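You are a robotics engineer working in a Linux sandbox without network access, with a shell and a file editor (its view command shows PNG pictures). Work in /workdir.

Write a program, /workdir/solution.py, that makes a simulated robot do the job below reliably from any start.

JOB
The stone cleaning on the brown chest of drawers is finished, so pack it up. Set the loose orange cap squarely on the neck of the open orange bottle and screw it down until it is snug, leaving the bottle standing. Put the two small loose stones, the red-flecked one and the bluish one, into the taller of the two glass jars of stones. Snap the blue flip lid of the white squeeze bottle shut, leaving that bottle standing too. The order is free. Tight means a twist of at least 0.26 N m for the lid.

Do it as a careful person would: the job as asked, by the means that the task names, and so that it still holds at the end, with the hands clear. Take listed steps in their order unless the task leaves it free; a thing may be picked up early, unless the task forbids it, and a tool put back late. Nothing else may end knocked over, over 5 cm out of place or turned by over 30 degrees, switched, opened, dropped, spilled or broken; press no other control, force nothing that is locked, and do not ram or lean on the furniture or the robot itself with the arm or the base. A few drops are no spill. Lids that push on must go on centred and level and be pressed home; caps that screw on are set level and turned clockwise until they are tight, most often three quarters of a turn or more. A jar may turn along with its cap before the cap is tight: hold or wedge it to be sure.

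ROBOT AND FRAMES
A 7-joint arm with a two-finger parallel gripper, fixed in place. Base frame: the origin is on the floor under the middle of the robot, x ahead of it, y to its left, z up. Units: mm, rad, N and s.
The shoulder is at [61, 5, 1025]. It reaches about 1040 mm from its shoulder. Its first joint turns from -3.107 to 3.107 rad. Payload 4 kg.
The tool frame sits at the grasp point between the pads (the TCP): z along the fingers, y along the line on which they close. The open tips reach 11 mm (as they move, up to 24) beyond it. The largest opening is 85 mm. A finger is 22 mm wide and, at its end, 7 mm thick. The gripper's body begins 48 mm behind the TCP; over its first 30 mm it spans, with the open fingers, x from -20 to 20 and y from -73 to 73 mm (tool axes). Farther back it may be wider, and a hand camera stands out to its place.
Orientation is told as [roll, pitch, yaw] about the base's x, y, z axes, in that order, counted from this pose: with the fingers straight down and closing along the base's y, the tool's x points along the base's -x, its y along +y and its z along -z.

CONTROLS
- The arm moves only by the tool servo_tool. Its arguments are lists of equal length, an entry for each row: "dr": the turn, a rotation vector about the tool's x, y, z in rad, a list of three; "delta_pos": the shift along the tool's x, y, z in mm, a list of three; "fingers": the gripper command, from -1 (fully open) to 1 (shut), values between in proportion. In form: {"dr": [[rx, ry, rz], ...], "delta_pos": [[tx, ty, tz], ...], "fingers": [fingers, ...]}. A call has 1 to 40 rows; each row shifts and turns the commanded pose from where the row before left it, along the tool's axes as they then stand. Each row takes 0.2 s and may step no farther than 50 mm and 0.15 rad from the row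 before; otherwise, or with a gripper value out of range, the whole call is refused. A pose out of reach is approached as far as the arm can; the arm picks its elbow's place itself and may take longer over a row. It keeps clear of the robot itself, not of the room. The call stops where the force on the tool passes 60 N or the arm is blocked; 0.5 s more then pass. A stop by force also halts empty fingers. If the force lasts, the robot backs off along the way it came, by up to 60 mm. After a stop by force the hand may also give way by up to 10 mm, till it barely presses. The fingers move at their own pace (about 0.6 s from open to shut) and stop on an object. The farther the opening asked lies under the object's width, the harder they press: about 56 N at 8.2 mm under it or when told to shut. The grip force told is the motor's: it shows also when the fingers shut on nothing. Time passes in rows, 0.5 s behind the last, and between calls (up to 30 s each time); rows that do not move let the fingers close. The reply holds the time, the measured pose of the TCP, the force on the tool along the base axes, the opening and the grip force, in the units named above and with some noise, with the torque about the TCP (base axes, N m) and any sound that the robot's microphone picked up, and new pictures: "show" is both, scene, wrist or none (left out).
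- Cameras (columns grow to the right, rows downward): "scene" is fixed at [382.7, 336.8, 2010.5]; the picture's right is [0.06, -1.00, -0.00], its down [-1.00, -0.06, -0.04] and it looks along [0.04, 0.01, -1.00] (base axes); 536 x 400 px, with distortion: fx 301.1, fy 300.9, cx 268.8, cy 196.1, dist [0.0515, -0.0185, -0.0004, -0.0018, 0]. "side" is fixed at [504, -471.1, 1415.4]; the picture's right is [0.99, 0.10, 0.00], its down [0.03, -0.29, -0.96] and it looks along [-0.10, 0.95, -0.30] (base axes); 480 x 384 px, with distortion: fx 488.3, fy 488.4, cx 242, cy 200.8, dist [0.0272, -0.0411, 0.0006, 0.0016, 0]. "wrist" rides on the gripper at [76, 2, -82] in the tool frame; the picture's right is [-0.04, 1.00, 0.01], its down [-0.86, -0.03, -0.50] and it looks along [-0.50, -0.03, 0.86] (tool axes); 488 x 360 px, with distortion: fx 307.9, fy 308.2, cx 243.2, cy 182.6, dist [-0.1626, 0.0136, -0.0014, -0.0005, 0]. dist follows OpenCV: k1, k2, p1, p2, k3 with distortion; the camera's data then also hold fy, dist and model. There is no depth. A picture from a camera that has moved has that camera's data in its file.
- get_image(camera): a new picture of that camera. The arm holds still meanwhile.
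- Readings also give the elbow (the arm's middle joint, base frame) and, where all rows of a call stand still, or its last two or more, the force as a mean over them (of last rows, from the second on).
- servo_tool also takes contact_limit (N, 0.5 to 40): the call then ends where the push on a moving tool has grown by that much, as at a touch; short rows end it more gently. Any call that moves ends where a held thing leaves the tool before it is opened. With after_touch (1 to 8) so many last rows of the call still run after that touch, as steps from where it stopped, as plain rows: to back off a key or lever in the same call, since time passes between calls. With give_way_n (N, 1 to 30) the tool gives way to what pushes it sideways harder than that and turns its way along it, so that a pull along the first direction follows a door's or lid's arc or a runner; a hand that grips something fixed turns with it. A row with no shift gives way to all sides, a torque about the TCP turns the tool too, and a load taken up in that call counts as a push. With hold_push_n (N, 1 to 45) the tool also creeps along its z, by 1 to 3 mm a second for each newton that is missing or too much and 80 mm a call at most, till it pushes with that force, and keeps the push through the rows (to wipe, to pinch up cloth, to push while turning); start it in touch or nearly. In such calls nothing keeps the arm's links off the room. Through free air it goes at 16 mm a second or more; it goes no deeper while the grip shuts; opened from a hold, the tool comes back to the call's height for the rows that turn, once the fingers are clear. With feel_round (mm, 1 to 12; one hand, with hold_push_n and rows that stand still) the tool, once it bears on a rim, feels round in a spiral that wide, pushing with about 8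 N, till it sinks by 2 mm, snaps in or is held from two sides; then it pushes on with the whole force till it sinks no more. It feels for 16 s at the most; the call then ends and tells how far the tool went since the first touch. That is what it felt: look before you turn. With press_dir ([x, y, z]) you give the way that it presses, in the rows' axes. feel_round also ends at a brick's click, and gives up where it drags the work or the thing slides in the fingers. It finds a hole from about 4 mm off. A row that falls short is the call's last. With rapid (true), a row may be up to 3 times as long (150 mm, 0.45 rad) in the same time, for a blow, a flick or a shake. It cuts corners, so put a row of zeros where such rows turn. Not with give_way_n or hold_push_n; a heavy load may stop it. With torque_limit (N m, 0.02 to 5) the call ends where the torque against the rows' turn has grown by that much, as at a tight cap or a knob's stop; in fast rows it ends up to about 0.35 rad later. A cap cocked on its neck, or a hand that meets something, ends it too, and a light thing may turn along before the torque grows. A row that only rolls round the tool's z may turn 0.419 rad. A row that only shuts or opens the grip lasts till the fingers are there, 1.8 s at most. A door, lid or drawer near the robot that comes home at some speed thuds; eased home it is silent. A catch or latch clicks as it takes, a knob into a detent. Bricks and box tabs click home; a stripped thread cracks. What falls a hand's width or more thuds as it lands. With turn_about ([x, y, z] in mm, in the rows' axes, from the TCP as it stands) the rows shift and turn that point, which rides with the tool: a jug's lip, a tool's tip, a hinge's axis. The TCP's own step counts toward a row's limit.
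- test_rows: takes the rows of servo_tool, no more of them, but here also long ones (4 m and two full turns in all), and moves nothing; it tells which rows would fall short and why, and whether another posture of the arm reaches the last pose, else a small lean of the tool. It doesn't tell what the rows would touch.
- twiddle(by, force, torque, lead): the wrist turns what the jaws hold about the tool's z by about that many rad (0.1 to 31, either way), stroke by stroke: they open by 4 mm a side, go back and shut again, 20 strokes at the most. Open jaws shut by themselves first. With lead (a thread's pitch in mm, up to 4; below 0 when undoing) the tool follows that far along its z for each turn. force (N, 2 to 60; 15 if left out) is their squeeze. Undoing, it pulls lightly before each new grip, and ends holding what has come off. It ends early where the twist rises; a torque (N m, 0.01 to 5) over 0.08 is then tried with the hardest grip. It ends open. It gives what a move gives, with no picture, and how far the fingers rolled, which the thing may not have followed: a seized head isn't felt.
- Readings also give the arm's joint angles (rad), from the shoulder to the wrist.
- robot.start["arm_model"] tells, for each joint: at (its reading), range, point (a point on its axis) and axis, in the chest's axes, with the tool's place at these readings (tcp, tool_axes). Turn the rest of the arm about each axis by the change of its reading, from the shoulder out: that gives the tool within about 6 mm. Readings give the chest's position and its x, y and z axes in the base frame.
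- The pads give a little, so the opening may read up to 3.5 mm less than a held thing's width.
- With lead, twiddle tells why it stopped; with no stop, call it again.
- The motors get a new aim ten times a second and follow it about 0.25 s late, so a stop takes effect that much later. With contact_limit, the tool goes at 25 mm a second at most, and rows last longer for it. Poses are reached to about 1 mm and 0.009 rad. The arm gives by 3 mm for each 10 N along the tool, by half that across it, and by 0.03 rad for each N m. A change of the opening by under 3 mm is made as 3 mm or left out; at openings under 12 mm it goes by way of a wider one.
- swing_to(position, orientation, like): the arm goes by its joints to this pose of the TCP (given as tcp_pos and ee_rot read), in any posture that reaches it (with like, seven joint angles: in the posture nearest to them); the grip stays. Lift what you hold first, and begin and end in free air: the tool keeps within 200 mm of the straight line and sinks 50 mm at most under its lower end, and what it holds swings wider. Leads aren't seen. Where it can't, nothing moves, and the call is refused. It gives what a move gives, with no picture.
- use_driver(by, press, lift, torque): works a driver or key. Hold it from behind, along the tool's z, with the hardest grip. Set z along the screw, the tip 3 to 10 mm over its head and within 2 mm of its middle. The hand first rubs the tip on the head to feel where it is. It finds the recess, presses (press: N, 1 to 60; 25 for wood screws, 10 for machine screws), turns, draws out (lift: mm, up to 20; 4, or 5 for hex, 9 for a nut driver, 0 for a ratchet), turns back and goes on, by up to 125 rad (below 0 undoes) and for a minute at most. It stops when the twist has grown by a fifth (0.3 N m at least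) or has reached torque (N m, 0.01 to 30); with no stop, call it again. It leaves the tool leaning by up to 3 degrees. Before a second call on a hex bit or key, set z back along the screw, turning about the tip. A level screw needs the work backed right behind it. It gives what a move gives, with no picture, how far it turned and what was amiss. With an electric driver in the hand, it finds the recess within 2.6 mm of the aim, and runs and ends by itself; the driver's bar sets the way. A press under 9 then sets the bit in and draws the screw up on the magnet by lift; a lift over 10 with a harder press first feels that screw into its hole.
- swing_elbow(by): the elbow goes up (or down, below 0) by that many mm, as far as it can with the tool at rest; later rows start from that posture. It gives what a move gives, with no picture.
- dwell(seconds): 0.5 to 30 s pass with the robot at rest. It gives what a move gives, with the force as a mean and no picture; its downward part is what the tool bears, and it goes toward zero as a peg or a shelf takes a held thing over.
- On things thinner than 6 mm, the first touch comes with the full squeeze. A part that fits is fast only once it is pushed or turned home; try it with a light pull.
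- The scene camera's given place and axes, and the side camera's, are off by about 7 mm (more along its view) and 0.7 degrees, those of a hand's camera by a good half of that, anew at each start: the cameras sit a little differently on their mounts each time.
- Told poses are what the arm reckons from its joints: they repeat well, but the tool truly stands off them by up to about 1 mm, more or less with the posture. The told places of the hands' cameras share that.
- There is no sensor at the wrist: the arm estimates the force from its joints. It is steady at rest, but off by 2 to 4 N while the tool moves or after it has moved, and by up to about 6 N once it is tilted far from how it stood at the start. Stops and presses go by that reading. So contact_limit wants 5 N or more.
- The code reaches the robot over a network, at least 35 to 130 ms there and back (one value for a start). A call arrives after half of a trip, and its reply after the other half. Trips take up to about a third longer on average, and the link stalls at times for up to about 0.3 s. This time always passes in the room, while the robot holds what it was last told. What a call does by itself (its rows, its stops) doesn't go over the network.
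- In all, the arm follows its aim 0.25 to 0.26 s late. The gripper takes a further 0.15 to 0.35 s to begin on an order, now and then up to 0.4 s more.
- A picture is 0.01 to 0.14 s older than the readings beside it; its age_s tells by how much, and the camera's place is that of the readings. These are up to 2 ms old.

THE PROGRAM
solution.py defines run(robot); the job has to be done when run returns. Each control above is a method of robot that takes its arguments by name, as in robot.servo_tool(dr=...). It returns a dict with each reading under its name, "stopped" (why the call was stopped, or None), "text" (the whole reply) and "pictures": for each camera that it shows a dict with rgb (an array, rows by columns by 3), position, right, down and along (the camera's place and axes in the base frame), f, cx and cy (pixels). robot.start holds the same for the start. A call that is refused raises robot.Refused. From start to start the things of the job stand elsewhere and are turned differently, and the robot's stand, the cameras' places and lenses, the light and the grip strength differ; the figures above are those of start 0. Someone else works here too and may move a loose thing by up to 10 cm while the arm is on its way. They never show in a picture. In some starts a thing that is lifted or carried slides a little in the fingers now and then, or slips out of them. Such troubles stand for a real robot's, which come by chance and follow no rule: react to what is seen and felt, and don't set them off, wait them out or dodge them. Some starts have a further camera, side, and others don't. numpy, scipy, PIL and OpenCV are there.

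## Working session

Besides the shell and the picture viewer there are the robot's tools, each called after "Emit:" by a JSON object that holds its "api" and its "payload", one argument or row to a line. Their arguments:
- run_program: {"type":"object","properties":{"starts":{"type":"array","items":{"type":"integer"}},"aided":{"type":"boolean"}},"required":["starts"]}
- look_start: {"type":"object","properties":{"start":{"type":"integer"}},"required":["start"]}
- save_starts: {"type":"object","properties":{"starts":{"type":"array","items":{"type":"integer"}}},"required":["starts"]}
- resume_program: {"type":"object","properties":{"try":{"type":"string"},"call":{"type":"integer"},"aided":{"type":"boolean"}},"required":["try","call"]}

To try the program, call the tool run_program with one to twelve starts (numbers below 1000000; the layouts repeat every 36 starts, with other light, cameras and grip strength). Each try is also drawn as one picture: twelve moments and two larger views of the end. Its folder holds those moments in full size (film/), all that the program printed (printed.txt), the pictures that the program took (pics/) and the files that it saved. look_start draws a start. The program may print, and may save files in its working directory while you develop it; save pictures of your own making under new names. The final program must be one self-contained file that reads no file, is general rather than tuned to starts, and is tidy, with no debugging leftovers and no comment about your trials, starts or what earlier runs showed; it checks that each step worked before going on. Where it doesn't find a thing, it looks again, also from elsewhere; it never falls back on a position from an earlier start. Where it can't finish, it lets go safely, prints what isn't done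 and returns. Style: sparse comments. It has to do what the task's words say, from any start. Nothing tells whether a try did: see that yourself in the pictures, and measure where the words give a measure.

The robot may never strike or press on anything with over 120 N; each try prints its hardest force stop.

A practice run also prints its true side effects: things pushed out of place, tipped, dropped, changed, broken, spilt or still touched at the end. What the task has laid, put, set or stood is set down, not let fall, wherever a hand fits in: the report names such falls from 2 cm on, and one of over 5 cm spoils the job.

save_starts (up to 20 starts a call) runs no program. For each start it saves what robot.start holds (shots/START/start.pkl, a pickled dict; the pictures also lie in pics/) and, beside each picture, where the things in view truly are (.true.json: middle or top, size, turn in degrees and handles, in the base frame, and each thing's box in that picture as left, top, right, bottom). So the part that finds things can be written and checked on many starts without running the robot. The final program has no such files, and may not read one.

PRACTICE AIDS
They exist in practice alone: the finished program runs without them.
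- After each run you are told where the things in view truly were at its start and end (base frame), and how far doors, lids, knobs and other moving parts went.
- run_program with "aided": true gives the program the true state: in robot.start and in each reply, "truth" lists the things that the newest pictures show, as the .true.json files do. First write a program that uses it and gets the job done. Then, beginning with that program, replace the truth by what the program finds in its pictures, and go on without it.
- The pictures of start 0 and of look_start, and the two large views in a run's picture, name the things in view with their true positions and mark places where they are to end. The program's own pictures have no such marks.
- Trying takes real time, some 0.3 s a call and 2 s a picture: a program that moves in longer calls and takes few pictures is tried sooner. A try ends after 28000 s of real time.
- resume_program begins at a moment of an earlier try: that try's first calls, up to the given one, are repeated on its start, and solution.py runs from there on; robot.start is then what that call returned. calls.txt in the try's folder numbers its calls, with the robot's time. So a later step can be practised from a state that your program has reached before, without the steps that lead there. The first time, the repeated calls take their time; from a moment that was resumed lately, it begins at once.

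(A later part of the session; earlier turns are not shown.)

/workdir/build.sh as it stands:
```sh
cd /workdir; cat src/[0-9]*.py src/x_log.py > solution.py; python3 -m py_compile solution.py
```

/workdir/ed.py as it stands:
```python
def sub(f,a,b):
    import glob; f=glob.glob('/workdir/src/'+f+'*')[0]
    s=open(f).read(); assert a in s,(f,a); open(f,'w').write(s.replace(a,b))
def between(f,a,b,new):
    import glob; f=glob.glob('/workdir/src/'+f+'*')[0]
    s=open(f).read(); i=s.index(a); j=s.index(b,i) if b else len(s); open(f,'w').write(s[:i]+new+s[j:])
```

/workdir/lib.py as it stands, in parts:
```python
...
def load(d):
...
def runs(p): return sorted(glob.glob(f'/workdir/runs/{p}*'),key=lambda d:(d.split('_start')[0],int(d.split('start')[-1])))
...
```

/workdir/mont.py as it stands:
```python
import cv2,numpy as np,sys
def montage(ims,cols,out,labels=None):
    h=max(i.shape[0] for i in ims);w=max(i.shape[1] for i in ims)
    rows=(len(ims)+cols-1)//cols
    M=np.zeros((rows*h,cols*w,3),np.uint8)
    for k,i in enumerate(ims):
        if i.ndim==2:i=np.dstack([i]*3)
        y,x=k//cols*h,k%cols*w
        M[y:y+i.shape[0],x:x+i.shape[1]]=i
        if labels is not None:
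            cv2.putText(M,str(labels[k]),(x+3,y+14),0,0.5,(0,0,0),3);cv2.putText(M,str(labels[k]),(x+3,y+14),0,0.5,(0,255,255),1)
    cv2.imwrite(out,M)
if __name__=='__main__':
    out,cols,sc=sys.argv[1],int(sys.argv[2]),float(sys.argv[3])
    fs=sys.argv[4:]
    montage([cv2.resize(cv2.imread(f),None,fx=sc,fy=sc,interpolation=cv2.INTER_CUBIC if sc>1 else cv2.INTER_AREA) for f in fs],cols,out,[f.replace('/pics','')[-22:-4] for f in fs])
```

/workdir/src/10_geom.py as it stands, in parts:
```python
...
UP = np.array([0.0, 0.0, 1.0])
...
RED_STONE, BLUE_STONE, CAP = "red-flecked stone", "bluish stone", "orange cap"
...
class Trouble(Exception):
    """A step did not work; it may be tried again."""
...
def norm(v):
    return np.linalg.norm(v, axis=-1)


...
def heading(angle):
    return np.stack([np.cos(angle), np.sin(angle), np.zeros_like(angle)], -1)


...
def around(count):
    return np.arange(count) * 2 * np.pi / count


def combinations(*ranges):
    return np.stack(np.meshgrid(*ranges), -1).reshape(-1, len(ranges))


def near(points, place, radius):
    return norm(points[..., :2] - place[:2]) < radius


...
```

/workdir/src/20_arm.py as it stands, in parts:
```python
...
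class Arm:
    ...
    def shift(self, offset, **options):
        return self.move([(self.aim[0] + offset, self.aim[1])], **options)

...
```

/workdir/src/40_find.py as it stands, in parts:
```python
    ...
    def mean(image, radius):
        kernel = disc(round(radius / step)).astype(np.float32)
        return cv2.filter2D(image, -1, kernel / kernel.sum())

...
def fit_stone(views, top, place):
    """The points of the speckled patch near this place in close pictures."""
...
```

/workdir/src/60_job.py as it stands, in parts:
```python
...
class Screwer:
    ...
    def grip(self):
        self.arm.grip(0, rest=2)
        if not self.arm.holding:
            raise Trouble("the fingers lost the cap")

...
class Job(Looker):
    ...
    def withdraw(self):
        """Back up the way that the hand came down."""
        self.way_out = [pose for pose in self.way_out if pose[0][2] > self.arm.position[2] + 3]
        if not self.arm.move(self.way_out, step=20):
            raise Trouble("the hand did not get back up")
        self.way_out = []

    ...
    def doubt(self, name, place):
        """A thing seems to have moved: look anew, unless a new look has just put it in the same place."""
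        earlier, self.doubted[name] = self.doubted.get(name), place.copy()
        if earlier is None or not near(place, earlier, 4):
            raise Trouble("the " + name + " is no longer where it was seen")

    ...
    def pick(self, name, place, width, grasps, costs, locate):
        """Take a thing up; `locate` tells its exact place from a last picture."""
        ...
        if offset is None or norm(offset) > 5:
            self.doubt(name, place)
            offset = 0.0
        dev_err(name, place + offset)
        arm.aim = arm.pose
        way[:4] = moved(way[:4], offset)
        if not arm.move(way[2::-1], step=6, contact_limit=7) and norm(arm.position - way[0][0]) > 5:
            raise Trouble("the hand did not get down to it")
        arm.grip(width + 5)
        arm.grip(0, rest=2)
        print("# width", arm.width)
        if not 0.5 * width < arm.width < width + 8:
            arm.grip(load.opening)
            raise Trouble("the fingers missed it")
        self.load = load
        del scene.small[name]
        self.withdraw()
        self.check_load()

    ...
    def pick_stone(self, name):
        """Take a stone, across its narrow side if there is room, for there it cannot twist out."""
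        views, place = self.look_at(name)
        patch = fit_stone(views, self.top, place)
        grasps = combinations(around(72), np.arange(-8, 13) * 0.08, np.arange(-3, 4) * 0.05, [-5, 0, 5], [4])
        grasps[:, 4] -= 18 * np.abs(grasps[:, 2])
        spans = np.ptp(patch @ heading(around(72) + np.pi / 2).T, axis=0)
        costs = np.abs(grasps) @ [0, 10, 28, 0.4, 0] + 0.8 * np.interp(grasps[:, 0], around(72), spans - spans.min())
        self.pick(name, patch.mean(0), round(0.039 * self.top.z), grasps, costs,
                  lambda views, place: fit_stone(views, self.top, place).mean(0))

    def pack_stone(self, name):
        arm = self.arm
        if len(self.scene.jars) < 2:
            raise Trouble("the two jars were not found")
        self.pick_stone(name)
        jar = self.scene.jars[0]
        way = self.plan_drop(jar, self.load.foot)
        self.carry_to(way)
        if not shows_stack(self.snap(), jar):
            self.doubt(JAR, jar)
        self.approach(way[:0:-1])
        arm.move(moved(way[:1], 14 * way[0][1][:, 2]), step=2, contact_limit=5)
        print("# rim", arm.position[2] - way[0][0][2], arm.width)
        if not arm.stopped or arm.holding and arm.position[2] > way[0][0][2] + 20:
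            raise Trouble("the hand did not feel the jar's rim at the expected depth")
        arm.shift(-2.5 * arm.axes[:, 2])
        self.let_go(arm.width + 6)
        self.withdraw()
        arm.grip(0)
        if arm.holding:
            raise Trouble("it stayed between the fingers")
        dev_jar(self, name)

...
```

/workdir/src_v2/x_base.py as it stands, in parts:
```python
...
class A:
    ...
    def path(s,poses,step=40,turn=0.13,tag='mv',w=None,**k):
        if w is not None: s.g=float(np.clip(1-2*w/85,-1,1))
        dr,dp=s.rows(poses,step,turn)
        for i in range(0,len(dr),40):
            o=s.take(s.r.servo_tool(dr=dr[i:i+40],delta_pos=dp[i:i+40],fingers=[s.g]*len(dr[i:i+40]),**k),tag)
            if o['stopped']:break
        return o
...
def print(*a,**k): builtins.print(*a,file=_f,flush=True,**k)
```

```bash
cd /workdir && cat > t61.py <<'E'
from lib import *
n=0
for d in runs('0'):
    if not os.path.exists(d+'/log.pkl'): continue
    try: L=pickle.load(open(d+'/log.pkl','rb'))
    except Exception: continue
    T={}; n+=1
    for i,l in enumerate(L):
        o=l[-1]
        if 'tcp_pos' in o: p=np.array(o['tcp_pos'])
        for t in o.get('truth') or []:
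            k=t['name']
            if k in('field stone',) or 'centre' not in t or [u['name'] for u in o['truth']].count(k)>1: continue
            c=np.array(t['centre'])
            if k in T and 5<norm(c-T[k])<130 and norm(c-p)>150 and abs(c[2]-T[k][2])<3 and k in('lid','jasper stone','sodalite stone','cleaner bottle','tall jar','short jar','cream cleanser','wooden urn','sock rabbit','baseball glove','model car'): print(d[14:],i,k,T[k],c,p)
            T[k]=c
print(n)
E
python3 t61.py | head -20; du -sh runs; df -h . | tail -1
```

```text
012_start5 136 jasper stone [483. 357. 775.] [495. 336. 775.] [ 532.6  352.6 1059.3]
012_start5 136 sodalite stone [563. 374. 775.] [567. 371. 777.] [ 532.6  352.6 1059.3]
013_start10 46 cleaner bottle [538. 326. 866.] [540. 332. 867.] [432.6 255.7 779.2]
013_start10 49 cleaner bottle [540. 332. 867.] [537. 327. 866.] [409.1 260.3 794.8]
013_start10 145 tall jar [467. 433. 860.] [469. 444. 860.] [412.6 319.  772.4]
017_start0 110 cream cleanser [729. 475. 945.] [725. 481. 947.] [ 710.7  432.7 1159.5]
017_start0 111 cream cleanser [725. 481. 947.] [733. 476. 946.] [ 710.7  432.7 1159.5]
017_start0 113 cream cleanser [733. 472. 946.] [725. 473. 946.] [ 710.6  432.7 1160. ]
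017_start1 169 cream cleanser [851. 342. 846.] [840. 340. 847.] [ 813.6  310.6 1028.3]
017_start1 170 cream cleanser [840. 340. 847.] [840. 335. 848.] [ 813.6  310.6 1028.3]
017_start1 171 cream cleanser [840. 335. 848.] [843. 343. 847.] [ 813.9  310.6 1028.7]
017_start14 183 cream cleanser [829. 334. 843.] [817. 329. 844.] [ 796.9  307.6 1023.6]
017_start14 185 cream cleanser [818. 330. 844.] [831. 337. 844.] [ 797.8  308.1 1023.6]
017_start14 186 cream cleanser [831. 337. 844.] [825. 336. 843.] [ 797.8  308.1 1023.6]
019_start3619 236 jasper stone [472. 427. 858.] [480. 436. 858.] [ 436.3  452.2 1068.6]
023_start12 360 sodalite stone [336. 561. 780.] [325. 557. 780.] [342.4 521.9 971.7]
87
4.2G	runs
/dev/vda        252G  6.5G   75G   8% /
```

```bash
cd /workdir && python3 - <<'E'
from ed import *
sub('60','''        arm.grip(width + 5)
        arm.grip(0, rest=2)
''','''        arm.grip(width + 5)
        if name != CAP:  # a stone is safe only with the tips right down on the top
            arm.shift(-7 * UP, step=1.5, contact_limit=5)
            print("# touch", arm.position[2] - way[0][0][2], bool(arm.stopped))
        arm.grip(0, rest=2)
''')
between('60','        grasps = combinations(around(72), np.arange(-8, 13)','    def pack_stone','''        grasps = combinations(around(72), np.arange(-8, 13) * 0.08, np.arange(-3, 4) * 0.05, [-4, 0, 4], [3])
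        grasps[:, 4] -= 12 * np.abs(grasps[:, 2])
        spans = np.ptp(patch @ heading(around(72) + np.pi / 2).T, axis=0)
        costs = np.abs(grasps) @ [0, 12, 28, 0.6, 0] + 0.8 * np.interp(grasps[:, 0], around(72), spans - spans.min())

        def locate(pictures, place):
            seen = fit_stone(pictures, self.top, place).mean(0)
            return place if near(seen, place, 9) else seen

        self.pick(name, patch.mean(0), round(0.039 * self.top.z), grasps, costs, locate)

''')
sub('60','''            raise Trouble("the hand did not get back up")''','''            raise Trouble("on its way up the hand " + (self.arm.stopped or "fell short"))''')
sub('60','''raise Trouble("the " + name + " is no longer where it was seen")''','''raise Trouble(f"the {name} is no longer where it was seen")''')
E
sh build.sh && python3 -c "import solution"
```

```text
(no output)
```

Emit:
{"api": "run_program", "payload": {
  "starts": [900017,42,45,51,39,37],
  "aided": true
}}

```text
start 900017: the program ran to its end; ended at 520 s after 240 calls; force stops 0; side effects: none; picture: runs/025_start900017/film.png
truly, at the start (base frame, mm): cleaner bottle middle [272.0, -502.0, 892.0], turned 107.0 degrees; jasper stone middle [260.0, -413.0, 783.0], turned -144.0 degrees; tall jar middle [418.0, -416.0, 886.0], turned 171.0 degrees; sodalite stone middle [261.0, -143.0, 783.0], turned -60.0 degrees; cream cleanser flip lid middle [351.0, -792.0, 994.0], turned to 110.0 degrees (shut 0.0, open 150.0); field stone middle [420.0, -414.0, 925.0], turned -68.0 degrees; field stone middle [415.0, -418.0, 898.0], turned -32.0 degrees; field stone middle [421.0, -416.0, 871.0], turned -119.0 degrees; field stone middle [413.0, -415.0, 844.0], turned 179.0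 degrees; wooden urn middle [365.0, -171.0, 869.0], turned 175.0 degrees
truly, at the end (base frame, mm): cleaner bottle middle [271.0, -502.0, 892.0], turned 104.0 degrees; jasper stone middle [375.0, -417.0, 902.0], turned 67.0 degrees; tall jar middle [418.0, -416.0, 886.0], turned 171.0 degrees; sodalite stone middle [381.0, -432.0, 922.0], turned -171.0 degrees; cream cleanser flip lid middle [353.0, -761.0, 980.0], turned to -0.0 degrees (shut 0.0, open 150.0); cream cleanser middle [353.0, -762.0, 874.0], turned 177.0 degrees; lid middle [271.0, -502.0, 1003.0], turned -141.0 degrees; field stone middle [418.0, -572.0, 871.0], turned 19.0 degrees; field stone middle [417.0, -570.0, 844.0], turned 152.0 degrees; short jar middle [419.0, -569.0, 855.0], turned 131.0 degrees; field stone middle [418.0, -567.0, 817.0], turned -29.0 degrees; baseball glove middle [399.0, -938.0, 847.0], turned 177.0 degrees; mounted sketch middle [560.0, -555.0, 919.0], turned -88.0 degrees; field stone middle [420.0, -568.0, 790.0], turned 157.0 degrees; model car middle [507.0, -772.0, 788.0], turned 177.0 degrees; field stone middle [421.0, -414.0, 925.0], turned -67.0 degrees
truly, parts that move: cream cleanser flip lid turns from 0 (shut) to 150 (open) degrees: 110 at the start, -0 to 110 on the way, -0 at the end; corner chest top drawer slides from 0 (shut) to 289 (open) mm: 0 at the start, 0 to 0 on the way, 0 at the end; piano key c eight slides from 0 (shut) to 10 (open) mm: -0 at the start, -0 to -0 on the way, -0 at the end; piano key b seven slides from 0 (shut) to 10 (open) mm: -0 at the start, -0 to -0 on the way, -0 at the end; piano key a sharp seven slides from 0 (shut) to 10 (open) mm: -0 at the start, -0 to -0 on the way, -0 at the end; piano key a seven slides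 from 0 (shut) to 10 (open) mm: -0 at the start, -0 to -0 on the way, -0 at the end; piano key g sharp seven slides from 0 (shut) to 10 (open) mm: -0 at the start, -0 to -0 on the way, -0 at the end; piano key g seven slides from 0 (shut) to 10 (open) mm: -0 at the start, -0 to -0 on the way, -0 at the end
bluish stone: the bluish stone is no longer where it was seen

start 42: the program ran to its end; ended at 525 s after 249 calls; force stops 0; side effects: none; picture: runs/025_start42/film.png
truly, at the start (base frame, mm): cleaner bottle middle [498.0, 279.0, 881.0], turned -125.0 degrees; jasper stone middle [370.0, 329.0, 773.0], turned 179.0 degrees; tall jar middle [401.0, 460.0, 875.0], turned -96.0 degrees; sodalite stone middle [258.0, 414.0, 773.0], turned 125.0 degrees; cream cleanser flip lid middle [802.0, 388.0, 995.0], turned to 102.6 degrees (shut 0.0, open 150.0); field stone middle [399.0, 461.0, 913.0], turned 26.0 degrees; wooden urn middle [198.0, 340.0, 860.0], turned -134.0 degrees; field stone middle [403.0, 457.0, 887.0], turned 61.0 degrees; sock rabbit middle [252.0, 500.0, 895.0], turned -42.0 degrees; field stone middle [401.0, 463.0, 860.0], turned -26.0 degrees; field stone middle [401.0, 455.0, 833.0], turned -87.0 degrees; field stone middle [402.0, 459.0, 807.0], turned -100.0 degrees
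truly, at the end (base frame, mm): cleaner bottle middle [502.0, 278.0, 881.0], turned -120.0 degrees; jasper stone middle [435.0, 478.0, 777.0], turned -96.0 degrees; tall jar middle [401.0, 460.0, 875.0], turned -96.0 degrees; sodalite stone middle [429.0, 431.0, 777.0], turned 63.0 degrees; cream cleanser flip lid middle [773.0, 389.0, 979.0], turned to -0.0 degrees (shut 0.0, open 150.0); cream cleanser middle [773.0, 389.0, 869.0], turned -91.0 degrees; field stone middle [606.0, 416.0, 860.0], turned 151.0 degrees; lid middle [502.0, 278.0, 991.0], turned -115.0 degrees; field stone middle [606.0, 415.0, 833.0], turned -76.0 degrees; short jar middle [604.0, 415.0, 844.0], turned -98.0 degrees; field stone middle [603.0, 414.0, 807.0], turned 102.0 degrees; mounted sketch middle [554.0, 563.0, 917.0], turned 0.0 degrees; field stone middle [603.0, 416.0, 780.0], turned -71.0 degrees; baseball glove middle [946.0, 439.0, 836.0], turned -91.0 degrees; model car middle [779.0, 541.0, 777.0], turned -91.0 degrees; field stone middle [398.0, 462.0, 913.0], turned 25.0 degrees
truly, parts that move: cream cleanser flip lid turns from 0 (shut) to 150 (open) degrees: 102.6 at the start, -0 to 102.6 on the way, -0 at the end; piano key c eight slides from 0 (shut) to 10 (open) mm: -0 at the start, -0 to -0 on the way, -0 at the end; piano key a sharp seven slides from 0 (shut) to 10 (open) mm: -0 at the start, -0 to -0 on the way, -0 at the end; piano key b seven slides from 0 (shut) to 10 (open) mm: -0 at the start, -0 to -0 on the way, -0 at the end; corner chest top drawer slides from 0 (shut) to 286 (open) mm: 0 at the start, 0 to 0 on the way, 0 at the end
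bluish stone: the bluish stone is no longer where it was seen

start 45: the program ran to its end; ended at 423 s after 207 calls; force stops 0; side effects: none; picture: runs/025_start45/film.png
truly, at the start (base frame, mm): cleaner bottle middle [310.0, 334.0, 885.0], turned -26.0 degrees; jasper stone middle [375.0, 216.0, 777.0], turned -155.0 degrees; tall jar middle [458.0, 313.0, 879.0], turned 168.0 degrees; sodalite stone middle [423.0, 418.0, 777.0], turned 80.0 degrees; cream cleanser flip lid middle [416.0, -66.0, 991.0], turned to 103.9 degrees (shut 0.0, open 150.0); field stone middle [425.0, 98.0, 864.0], turned 12.0 degrees; cream cleanser middle [417.0, -38.0, 869.0], turned 179.0 degrees; field stone middle [425.0, 100.0, 837.0], turned 145.0 degrees; short jar middle [426.0, 101.0, 848.0], turned 124.0 degrees; field stone middle [459.0, 314.0, 917.0], turned -70.0 degrees; field stone middle [426.0, 103.0, 811.0], turned -36.0 degrees; mounted sketch middle [587.0, 160.0, 914.0], turned -90.0 degrees; field stone middle [455.0, 311.0, 890.0], turned -35.0 degrees; field stone middle [427.0, 101.0, 784.0], turned 150.0 degrees; lid middle [309.0, 109.0, 779.0], turned 174.0 degrees; field stone middle [460.0, 313.0, 864.0], turned -122.0 degrees
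truly, at the end (base frame, mm): cleaner bottle middle [309.0, 335.0, 885.0], turned -26.0 degrees; jasper stone middle [465.0, 317.0, 940.0], turned 29.0 degrees; tall jar middle [458.0, 313.0, 879.0], turned 168.0 degrees; sodalite stone middle [430.0, 278.0, 841.0], turned -33.0 degrees; cream cleanser flip lid middle [417.0, -38.0, 976.0], turned to -0.0 degrees (shut 0.0, open 150.0); cream cleanser middle [417.0, -38.0, 869.0], turned 179.0 degrees; field stone middle [425.0, 98.0, 864.0], turned 12.0 degrees; field stone middle [425.0, 100.0, 837.0], turned 145.0 degrees; short jar middle [426.0, 101.0, 848.0], turned 124.0 degrees; field stone middle [426.0, 103.0, 811.0], turned -36.0 degrees; baseball glove middle [467.0, -209.0, 844.0], turned 179.0 degrees; mounted sketch middle [587.0, 160.0, 914.0], turned -90.0 degrees; field stone middle [427.0, 101.0, 784.0], turned 150.0 degrees; model car middle [568.0, -41.0, 778.0], turned 179.0 degrees; field stone middle [459.0, 315.0, 917.0], turned -70.0 degrees; lid middle [309.0, 335.0, 994.0], turned -8.0 degrees
truly, parts that move: cream cleanser flip lid turns from 0 (shut) to 150 (open) degrees: 103.9 at the start, -0 to 103.9 on the way, -0 at the end; corner chest top drawer slides from 0 (shut) to 284 (open) mm: 0 at the start, 0 to 0 on the way, 0 at the end

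start 51: the program ran to its end; ended at 804 s after 406 calls; force stops 0; side effects: sketch board was pushed out of place; model car was pushed out of place; picture: runs/025_start51/film.png
truly, at the start (base frame, mm): cleaner bottle middle [423.0, -36.0, 1007.0], turned -13.0 degrees; jasper stone middle [387.0, 79.0, 885.0], turned -64.0 degrees; tall jar middle [584.0, 137.0, 1000.0], turned 168.0 degrees; sodalite stone middle [771.0, 204.0, 884.0], turned -164.0 degrees; cream cleanser flip lid middle [500.0, -304.0, 1102.0], turned to 124.3 degrees (shut 0.0, open 150.0); field stone middle [566.0, -83.0, 983.0], turned 29.0 degrees; field stone middle [566.0, -81.0, 953.0], turned 162.0 degrees; short jar middle [567.0, -80.0, 965.0], turned 141.0 degrees; lid middle [463.0, -135.0, 886.0], turned 173.0 degrees; field stone middle [566.0, -78.0, 923.0], turned -19.0 degrees; field stone middle [586.0, 139.0, 1044.0], turned -70.0 degrees; field stone middle [580.0, 134.0, 1013.0], turned -35.0 degrees; cream cleanser middle [502.0, -268.0, 979.0], turned 176.0 degrees; field stone middle [568.0, -79.0, 893.0], turned 167.0 degrees; field stone middle [587.0, 137.0, 983.0], turned -122.0 degrees; field stone middle [578.0, 138.0, 953.0], turned 176.0 degrees
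truly, at the end (base frame, mm): cleaner bottle middle [423.0, -35.0, 1007.0], turned -10.0 degrees; jasper stone middle [577.0, 159.0, 1070.0], turned 156.0 degrees; tall jar middle [584.0, 137.0, 1000.0], turned 168.0 degrees; sodalite stone middle [539.0, 132.0, 892.0], turned 92.0 degrees; cream cleanser flip lid middle [498.0, -309.0, 1094.0], turned to 150.0 degrees (shut 0.0, open 150.0); mounted sketch middle [565.0, -315.0, 1031.0], turned -81.0 degrees; cream cleanser middle [502.0, -269.0, 979.0], turned 174.0 degrees; lid middle [423.0, -35.0, 1132.0], turned 142.0 degrees; baseball glove middle [550.0, -466.0, 961.0], turned 176.0 degrees; field stone middle [566.0, -83.0, 983.0], turned 29.0 degrees; field stone middle [566.0, -81.0, 953.0], turned 162.0 degrees; short jar middle [567.0, -80.0, 965.0], turned 141.0 degrees; field stone middle [566.0, -78.0, 923.0], turned -19.0 degrees; model car middle [633.0, -458.0, 886.0], turned 112.0 degrees; field stone middle [568.0, -79.0, 893.0], turned 167.0 degrees
truly, parts that move: cream cleanser flip lid turns from 0 (shut) to 150 (open) degrees: 124.3 at the start, 124.3 to 150 on the way, 150 at the end; corner chest top drawer slides from 0 (shut) to 324 (open) mm: 0 at the start, 0 to 0 on the way, 0 at the end; piano key c eight slides from 0 (shut) to 11 (open) mm: -0 at the start, -0 to -0 on the way, -0 at the end; window bolt slides from 0 (shut) to 38 (open) mm: 0 at the start, 0 to 0 on the way, 0 at the end
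bluish stone: it is not where it was seen
flip lid: the blue lid is not where it was seen
flip lid: the blue lid is not where it was seen
flip lid: the blue lid is not where it was seen
flip lid: the blue lid is not where it was seen
flip lid: the blue lid is not where it was seen
flip lid: the blue lid is not where it was seen
flip lid: NOT done

start 39: the program ran to its end; ended at 541 s after 255 calls; force stops 0; side effects: none; picture: runs/025_start39/film.png
truly, at the start (base frame, mm): cleaner bottle middle [494.0, 334.0, 871.0], turned -142.0 degrees; jasper stone middle [97.0, 291.0, 765.0], turned -171.0 degrees; tall jar middle [330.0, 487.0, 864.0], turned -93.0 degrees; sodalite stone middle [316.0, 323.0, 764.0], turned -142.0 degrees; cream cleanser flip lid middle [739.0, 474.0, 950.0], turned to 137.1 degrees (shut 0.0, open 150.0); field stone middle [328.0, 488.0, 902.0], turned 28.0 degrees; field stone middle [333.0, 485.0, 876.0], turned 64.0 degrees; field stone middle [330.0, 490.0, 850.0], turned -23.0 degrees
truly, at the end (base frame, mm): cleaner bottle middle [495.0, 333.0, 871.0], turned -142.0 degrees; jasper stone middle [368.0, 475.0, 769.0], turned -127.0 degrees; tall jar middle [330.0, 487.0, 864.0], turned -93.0 degrees; sodalite stone middle [291.0, 490.0, 772.0], turned 100.0 degrees; cream cleanser flip lid middle [705.0, 471.0, 943.0], turned to -0.0 degrees (shut 0.0, open 150.0); cream cleanser middle [706.0, 471.0, 847.0], turned -84.0 degrees; lid middle [495.0, 333.0, 978.0], turned -75.0 degrees; field stone middle [606.0, 560.0, 850.0], turned 105.0 degrees; field stone middle [605.0, 559.0, 824.0], turned -122.0 degrees; short jar middle [604.0, 561.0, 834.0], turned -143.0 degrees; field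 stone middle [602.0, 560.0, 798.0], turned 57.0 degrees; baseball glove middle [867.0, 542.0, 827.0], turned -84.0 degrees; field stone middle [603.0, 562.0, 772.0], turned -117.0 degrees; model car middle [690.0, 619.0, 766.0], turned -84.0 degrees; mounted sketch middle [417.0, 610.0, 894.0], turned 2.0 degrees; field stone middle [329.0, 488.0, 902.0], turned 28.0 degrees
truly, parts that move: cream cleanser flip lid turns from 0 (shut) to 150 (open) degrees: 137.1 at the start, -0 to 137.1 on the way, -0 at the end; corner chest top drawer slides from 0 (shut) to 280 (open) mm: 0 at the start, 0 to 0 on the way, 0 at the end; piano key c eight slides from 0 (shut) to 9 (open) mm: -0 at the start, -0 to -0 on the way, -0 at the end; piano key b seven slides from 0 (shut) to 9 (open) mm: -0 at the start, -0 to -0 on the way, -0 at the end; piano key a sharp seven slides from 0 (shut) to 9 (open) mm: -0 at the start, -0 to -0 on the way, -0 at the end; piano key a seven slides from 0 (shut) to 9 (open) mm: -0 at the start, -0 to -0 on the way, -0 at the end; piano key g sharp seven slides from 0 (shut) to 9 (open) mm: -0 at the start, -0 to -0 on the way, -0 at the end; piano key g seven slides from 0 (shut) to 9 (open) mm: -0 at the start, -0 to -0 on the way, -0 at the end
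red-flecked stone: the red-flecked stone is no longer where it was seen

start 37: the program ran to its end; ended at 405 s after 209 calls; force stops 0; side effects: none; picture: runs/025_start37/film.png
truly, at the start (base frame, mm): cleaner bottle middle [545.0, 262.0, 871.0], turned -147.0 degrees; jasper stone middle [394.0, 250.0, 764.0], turned -73.0 degrees; tall jar middle [504.0, 398.0, 864.0], turned -75.0 degrees; sodalite stone middle [333.0, 268.0, 763.0], turned -21.0 degrees; cream cleanser flip lid middle [880.0, 340.0, 953.0], turned to 125.2 degrees (shut 0.0, open 150.0); wooden urn middle [253.0, 340.0, 841.0], turned -93.0 degrees; sock rabbit middle [284.0, 455.0, 870.0], turned -38.0 degrees; field stone middle [502.0, 398.0, 902.0], turned 47.0 degrees
truly, at the end (base frame, mm): cleaner bottle middle [547.0, 267.0, 871.0], turned -148.0 degrees; jasper stone middle [538.0, 419.0, 768.0], turned -60.0 degrees; tall jar middle [504.0, 398.0, 864.0], turned -75.0 degrees; sodalite stone middle [466.0, 388.0, 770.0], turned 82.0 degrees; cream cleanser flip lid middle [848.0, 342.0, 943.0], turned to -0.0 degrees (shut 0.0, open 150.0); cream cleanser middle [849.0, 342.0, 846.0], turned -94.0 degrees; field stone middle [769.0, 446.0, 850.0], turned 153.0 degrees; field stone middle [768.0, 445.0, 823.0], turned -73.0 degrees; short jar middle [767.0, 445.0, 834.0], turned -95.0 degrees; lid middle [547.0, 267.0, 979.0], turned -44.0 degrees; field stone middle [766.0, 443.0, 797.0], turned 105.0 degrees; field stone middle [765.0, 445.0, 770.0], turned -69.0 degrees; baseball glove middle [1021.0, 385.0, 824.0], turned -93.0 degrees; model car middle [858.0, 492.0, 765.0], turned -93.0 degrees; field stone middle [503.0, 399.0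, 902.0], turned 45.0 degrees; field stone middle [506.0, 396.0, 876.0], turned 82.0 degrees
truly, parts that move: cream cleanser flip lid turns from 0 (shut) to 150 (open) degrees: 125.2 at the start, -0 to 125.2 on the way, -0 at the end; corner chest top drawer slides from 0 (shut) to 283 (open) mm: 0 at the start, 0 to 0 on the way, 0 at the end; piano key c eight slides from 0 (shut) to 9 (open) mm: -0 at the start, -0 to -0 on the way, -0 at the end; piano key b seven slides from 0 (shut) to 9 (open) mm: -0 at the start, -0 to -0 on the way, -0 at the end; piano key a sharp seven slides from 0 (shut) to 9 (open) mm: -0 at the start, -0 to -0 on the way, -0 at the end; piano key a seven slides from 0 (shut) to 9 (open) mm: -0 at the start, -0 to -0 on the way, -0 at the end
```

```bash
cd /workdir
python3 t60.py 025; grep -h "touch" runs/025*/out.txt | cut -c8-13 | tr '\n' ' '; grep -v '^# \[\|^# urn' runs/025_start51/out.txt | cut -c1-160 | sed -n '1p;26,46p'; python3 - <<'E'
from lib import *
np.set_printoptions(precision=2)
L=pickle.load(open('runs/025_start51/log.pkl','rb')); c0=None
for i,(n,tag,k,o) in enumerate(L):
    for t in o.get('truth') or []:
        if t['name']=='mounted sketch':
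            if c0 is None or norm(c0-t['centre'])>2: print(i,tag,n,len(k.get('dr',[])),t['centre'],t['size'],t['yaw'],t['tilt'],t['foot_top_z'],L[i-1][3].get('tcp_pos'),o.get('tcp_pos'))
            c0=np.array(t['centre'])
E
```

```text
r 18 p-0.0 w24 d0.3 z10 | 24 p-0.4 w24 d0.7 z6 | 26 p-0.0 w24 d0.9 z10 | 29 p-0.0 w23 d0.3 z11 | 30 p0.0 w25 d0.4 z9 | 131 p1.0 w29 d0.6 z4
b 37 p0.6 w26 d0.2 z4 | 37 p0.9 w25 d0.0 z2 | 52 p-0.2 w29 d1.5 z5 | 105 p-0.5 w30 d0.8 z8 | 142 p0.0 w27 d0.0 z9 | 166 p-0.3 w27 d0.0 z6
 -2.82  -2.68  -3.55  -3.22  -3.99  -2.75  -3.54  -2.22  -5.47  -4.38  -5.36  -5.36 @ z 2.5 [542. 219.] {'red': 0, 'blu': 256, 'ora': 0, 'fli': 32, 'tal': 2}
# touch -5.4787193895001565 False
# width 26.8
# drop (np.float64(0.1), np.float32(82.783104))
# jar 0.33704507
# rim 5.55668086228934 26.5
@ JAR k1.13 [-15.  -2.  11.] to [array([-15.,  -2.,  11.])] stack [(-1, 3, 0), (1, -5, 0), (1, 3, 0), (-3, -5, 0), (1, -1, 0), (1, 1, 0)]
# stone 0.48
bluish stone: it is not where it was seen
@ z 2.5 [542. 219.] {'blu': 3, 'ora': 2, 'fli': 23, 'tal': 1}
# stone 0.99
@ err bluish s [-2.   -1.71]
# plan 52 [ 3.23 -0.32  0.    0.    3.  ] -1.2 [0.31 0.92 0.   0.91 0.08 1.   2.89]
# plan 43 [ 0.96  0.88 -0.05  0.    2.4 ] 2.8 [ 0.01  0.84  0.    1.44 -1.31  0.67  1.95]
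# give 0
# stone 1.0
# offset [0. 0. 0.]
@ err bluish s [-2.   -1.71]
# touch -4.387814351041243 False
# width 28.8
# drop (np.float64(0.0), np.float32(98.29037))
# jar 0.31962377
3  servo_tool 15 [737.0, -14.0, 1031.0] [284.0, 82.0, 315.0] -100.0 0 [873.0, 1188.0] [456.0, -57.0, 1260.3] [474.7, 115.4, 1274.7]
166 bluish stone servo_tool 35 [565.0, -315.0, 1031.0] [284.0, 82.0, 315.0] -81.0 28 [873.0, 1190.0] [716.0, 379.5, 1170.1] [332.8, -404.8, 1297.6]
```

View /workdir/runs/025_start51/film.png

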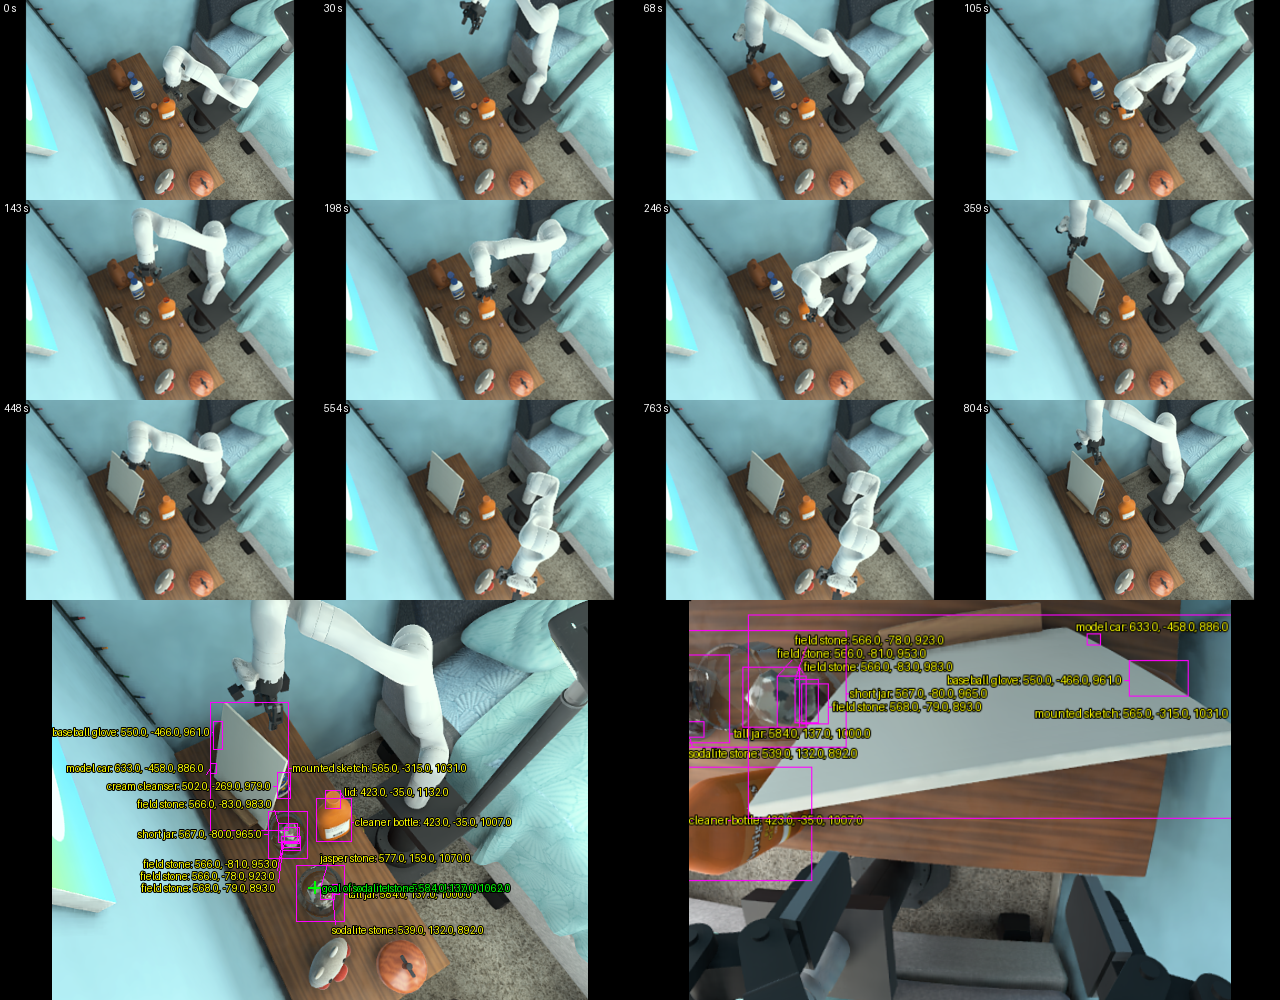

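```bash
cd /workdir; wc -l src/*.py; cat src/50_move.py
```

```text
  179 src/10_geom.py
  138 src/20_arm.py
   70 src/25_top.py
   36 src/27_room.py
   81 src/30_calib.py
   47 src/35_map.py
  253 src/40_find.py
   64 src/45_scene.py
  130 src/50_move.py
  668 src/60_job.py
   22 src/e1.py
   23 src/e2.py
   22 src/e3.py
   19 src/e4.py
   37 src/e5.py
   71 src/e6.py
   10 src/e7.py
   22 src/e8.py
   14 src/e9.py
   70 src/x_base.py
   65 src/x_log.py
 2041 total
# ---------------------------------------------------------------- moving and looking

class Looker:
    """Takes the hand about above the chest, and pictures with it."""

    def __init__(self, robot):
        self.robot = robot
        self.arm = Arm(robot)
        self.calibration = Calibration()
        self.top = self.room = self.load = None

    def route(self, poses, straight=0.0):
        """Poses along the way that the joints would take, or nearer to the straight line."""
        arm, path = self.arm, []
        for first, last in zip(poses, poses[1:]):
            a, b = arm.posture(*first), arm.posture(*last)
            count = int(np.abs((a - b) * [3, 3, 0, 2, 1, 1, 0.6]).max() / 0.2) + 2
            for t in np.linspace(0, 1, count + 1)[1:-1]:
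                position, axes = arm.pose_of(a + (b - a) * t)
                line = first[0] + (last[0] - first[0]) * t
                path.append(arm.eased(position + (line - position) * straight, axes) or (position, axes))
            path.append(last)
        return path

    def travel(self, pose, **options):
        arm, body = self.arm, hand_points(round(self.arm.width))
        need = min(25, self.room.clearance([arm.aim, pose], body) - 5)
        lifts = [UP * up - self.top.back * out for up, out in
                 ((0, 0), (40, 0), (80, 0), (60, 50), (130, 0), (120, 100), (190, 0), (190, 150))]
        for lift, straight in itertools.product(lifts, (0.0, 1.0)):
            via = [arm.eased(position + lift, axes) for position, axes in (arm.aim, pose) if lift.any()]
            path = self.route([arm.aim] + [p for p in via if p] + [pose], straight)
            if self.room.clearance(path, body) >= need:
                break
        else:
            raise Trouble("the hand has no free way")
        arrived = arm.move(path, **options)
        if arm.stopped and "robot's body" not in arm.stopped:
            raise Trouble("the arm " + arm.stopped)
        if not arrived or abs(arm.joints[2]) > 0.3 and self.room.clearance([pose], body) > 24:
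            if not arm.swing(*pose) and not arrived:
                raise Trouble("the arm fell short")

    def viewpoint(self, eye, target, spin):
        """The easy and free pose that comes nearest to seeing `target` from `eye`."""
        arm, body = self.arm, hand_points(round(self.arm.width))
        steps = np.arange(-10, 11) * (20 + 1.5 * np.abs(np.arange(-10, 11)))
        tries = combinations(steps, steps, [-80, -40, 0, 40, 90, 150], around(16))
        found = []
        for nod in (0.12, 0.3, -0.05):
            positions, axes = arm.camera_poses(eye + tries[:, :3], target, tries[:, 3], nod)
            q = arm.posture(positions, axes)
            good = (arm.reaches(positions, axes, 0.04) & (q[:, 1] > 0.22) & (np.abs(q[:, 0] + 0.15) < 1.5)
                    & (np.abs(q[:, 6]) < 2.2) & (axes[:, 2, 2] < -0.45))
            cost = (norm(tries[:, :3] * [1, 1, 0.6]) / 25 + 0.5 * np.abs(q[:, 6] - spin)
                    + 0.4 * norm(q - arm.joints) + 6 * abs(nod - 0.12))
            found += zip(cost[good], positions[good], axes[good])
        for _, position, axes in sorted(found, key=lambda f: f[0]):
            if self.room.clearance([(position, axes)], body) > 29:
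                return position, axes
        raise Trouble("no place to look from")

    def snap(self):
        """A picture of the hand camera from where it is."""
        self.arm.move([], rest=1, show="wrist")
        view = View(self.arm.reply["pictures"]["wrist"])
        view.correct(self.calibration.mount)
        view.mask_fingers(*self.arm.pose, self.arm.width)
        if self.load:
            view.usable &= ~view.cover(self.arm.position + self.load.outline @ self.arm.axes.T)
        classify(view, self.top)
        return view

    def tour(self, sights):
        """Pictures of (eye, target, wrist angle); those that can't be had are left out."""
        views = []
        for sight in sights:
            try:
                self.travel(self.viewpoint(*sight))
            except Trouble as trouble:
                print("#", trouble)
                if self.arm.stopped:
                    raise
                continue
            views.append(self.snap())
        if len(views) < min(2, len(sights)):
            raise Trouble("too few pictures")
        return views

    def circle(self, point, height, radius=85):
        """Pictures of a point from four sides, the last from nearly above."""
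        away = unit(at_height(point - self.arm.shoulder, 0))
        return self.tour([(point + (away * u + np.cross(UP, away) * w) * radius + UP * height, point, 0)
                          for u, w in ((-0.3, 1), (-1, 0), (-0.3, -1), (0.2, 0))])

    def calibrate(self, views):
        for view in views:
            self.calibration.add(view)
        self.calibration.solve()

    def get_ready(self):
        """Rise into the elbow-up posture and find the level of the chest's top."""
        arm = self.arm
        if arm.position[2] < 1250:
            arm.move([(at_height(arm.position, 1250), arm.axes)])
        scene = View(self.robot.start["pictures"]["scene"])
        top = self.top = rough_top(scene, arm.shoulder)
        self.room = Room(top, lambda points: ceiling(top, points) * 1.4)
        out = bearing(arm.position - arm.shoulder)
        spin = np.clip(arm.posture(*arm.pose)[6], -2, 2)
        for turned, z, distance in itertools.product((1, 0.5, 0), (1260, 1235), (440, 400, 470)):
            if arm.swing(at_height(arm.shoulder + heading(out) * distance, z), tool_axes(out + spin * turned)):
                break
        middle = np.clip(top.local(arm.shoulder)[0], -200, 100)
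        views = self.tour([(top.point([middle + along, back, 590]), top.point([0.5 * middle, 0, 0]), turn * np.sign(spin))
                           for along, back, turn in ((-160, -60, 1.6), (0, -140, 0.5), (0, 20, -0.5), (160, -60, -1.6))])
        self.calibrate(views)
        z = top_height(views, top)
        self.top = Top(scene.on_level(scene.project(top.grid(10.0).reshape(-1, 3)), z), z, arm.shoulder)
        self.room = Room(self.top, lambda points: ceiling(self.top, points))
        return views

    def overview(self, shift=0.0):
        top = self.top
        stops = [(along, -0.9) for along in (0.65, 0.3, -0.05, -0.4, -0.75)]
        stops += [(along, 0.25) for along in (-0.95, -0.65, -0.35, -0.05, 0.25, 0.6)]
        return self.tour([(top.point([along * top.half[0] + shift, back * top.half[1], 0.6 * top.z]),
                           top.point([0.85 * along * top.half[0], 0, 0]), 0) for along, back in stops])
```

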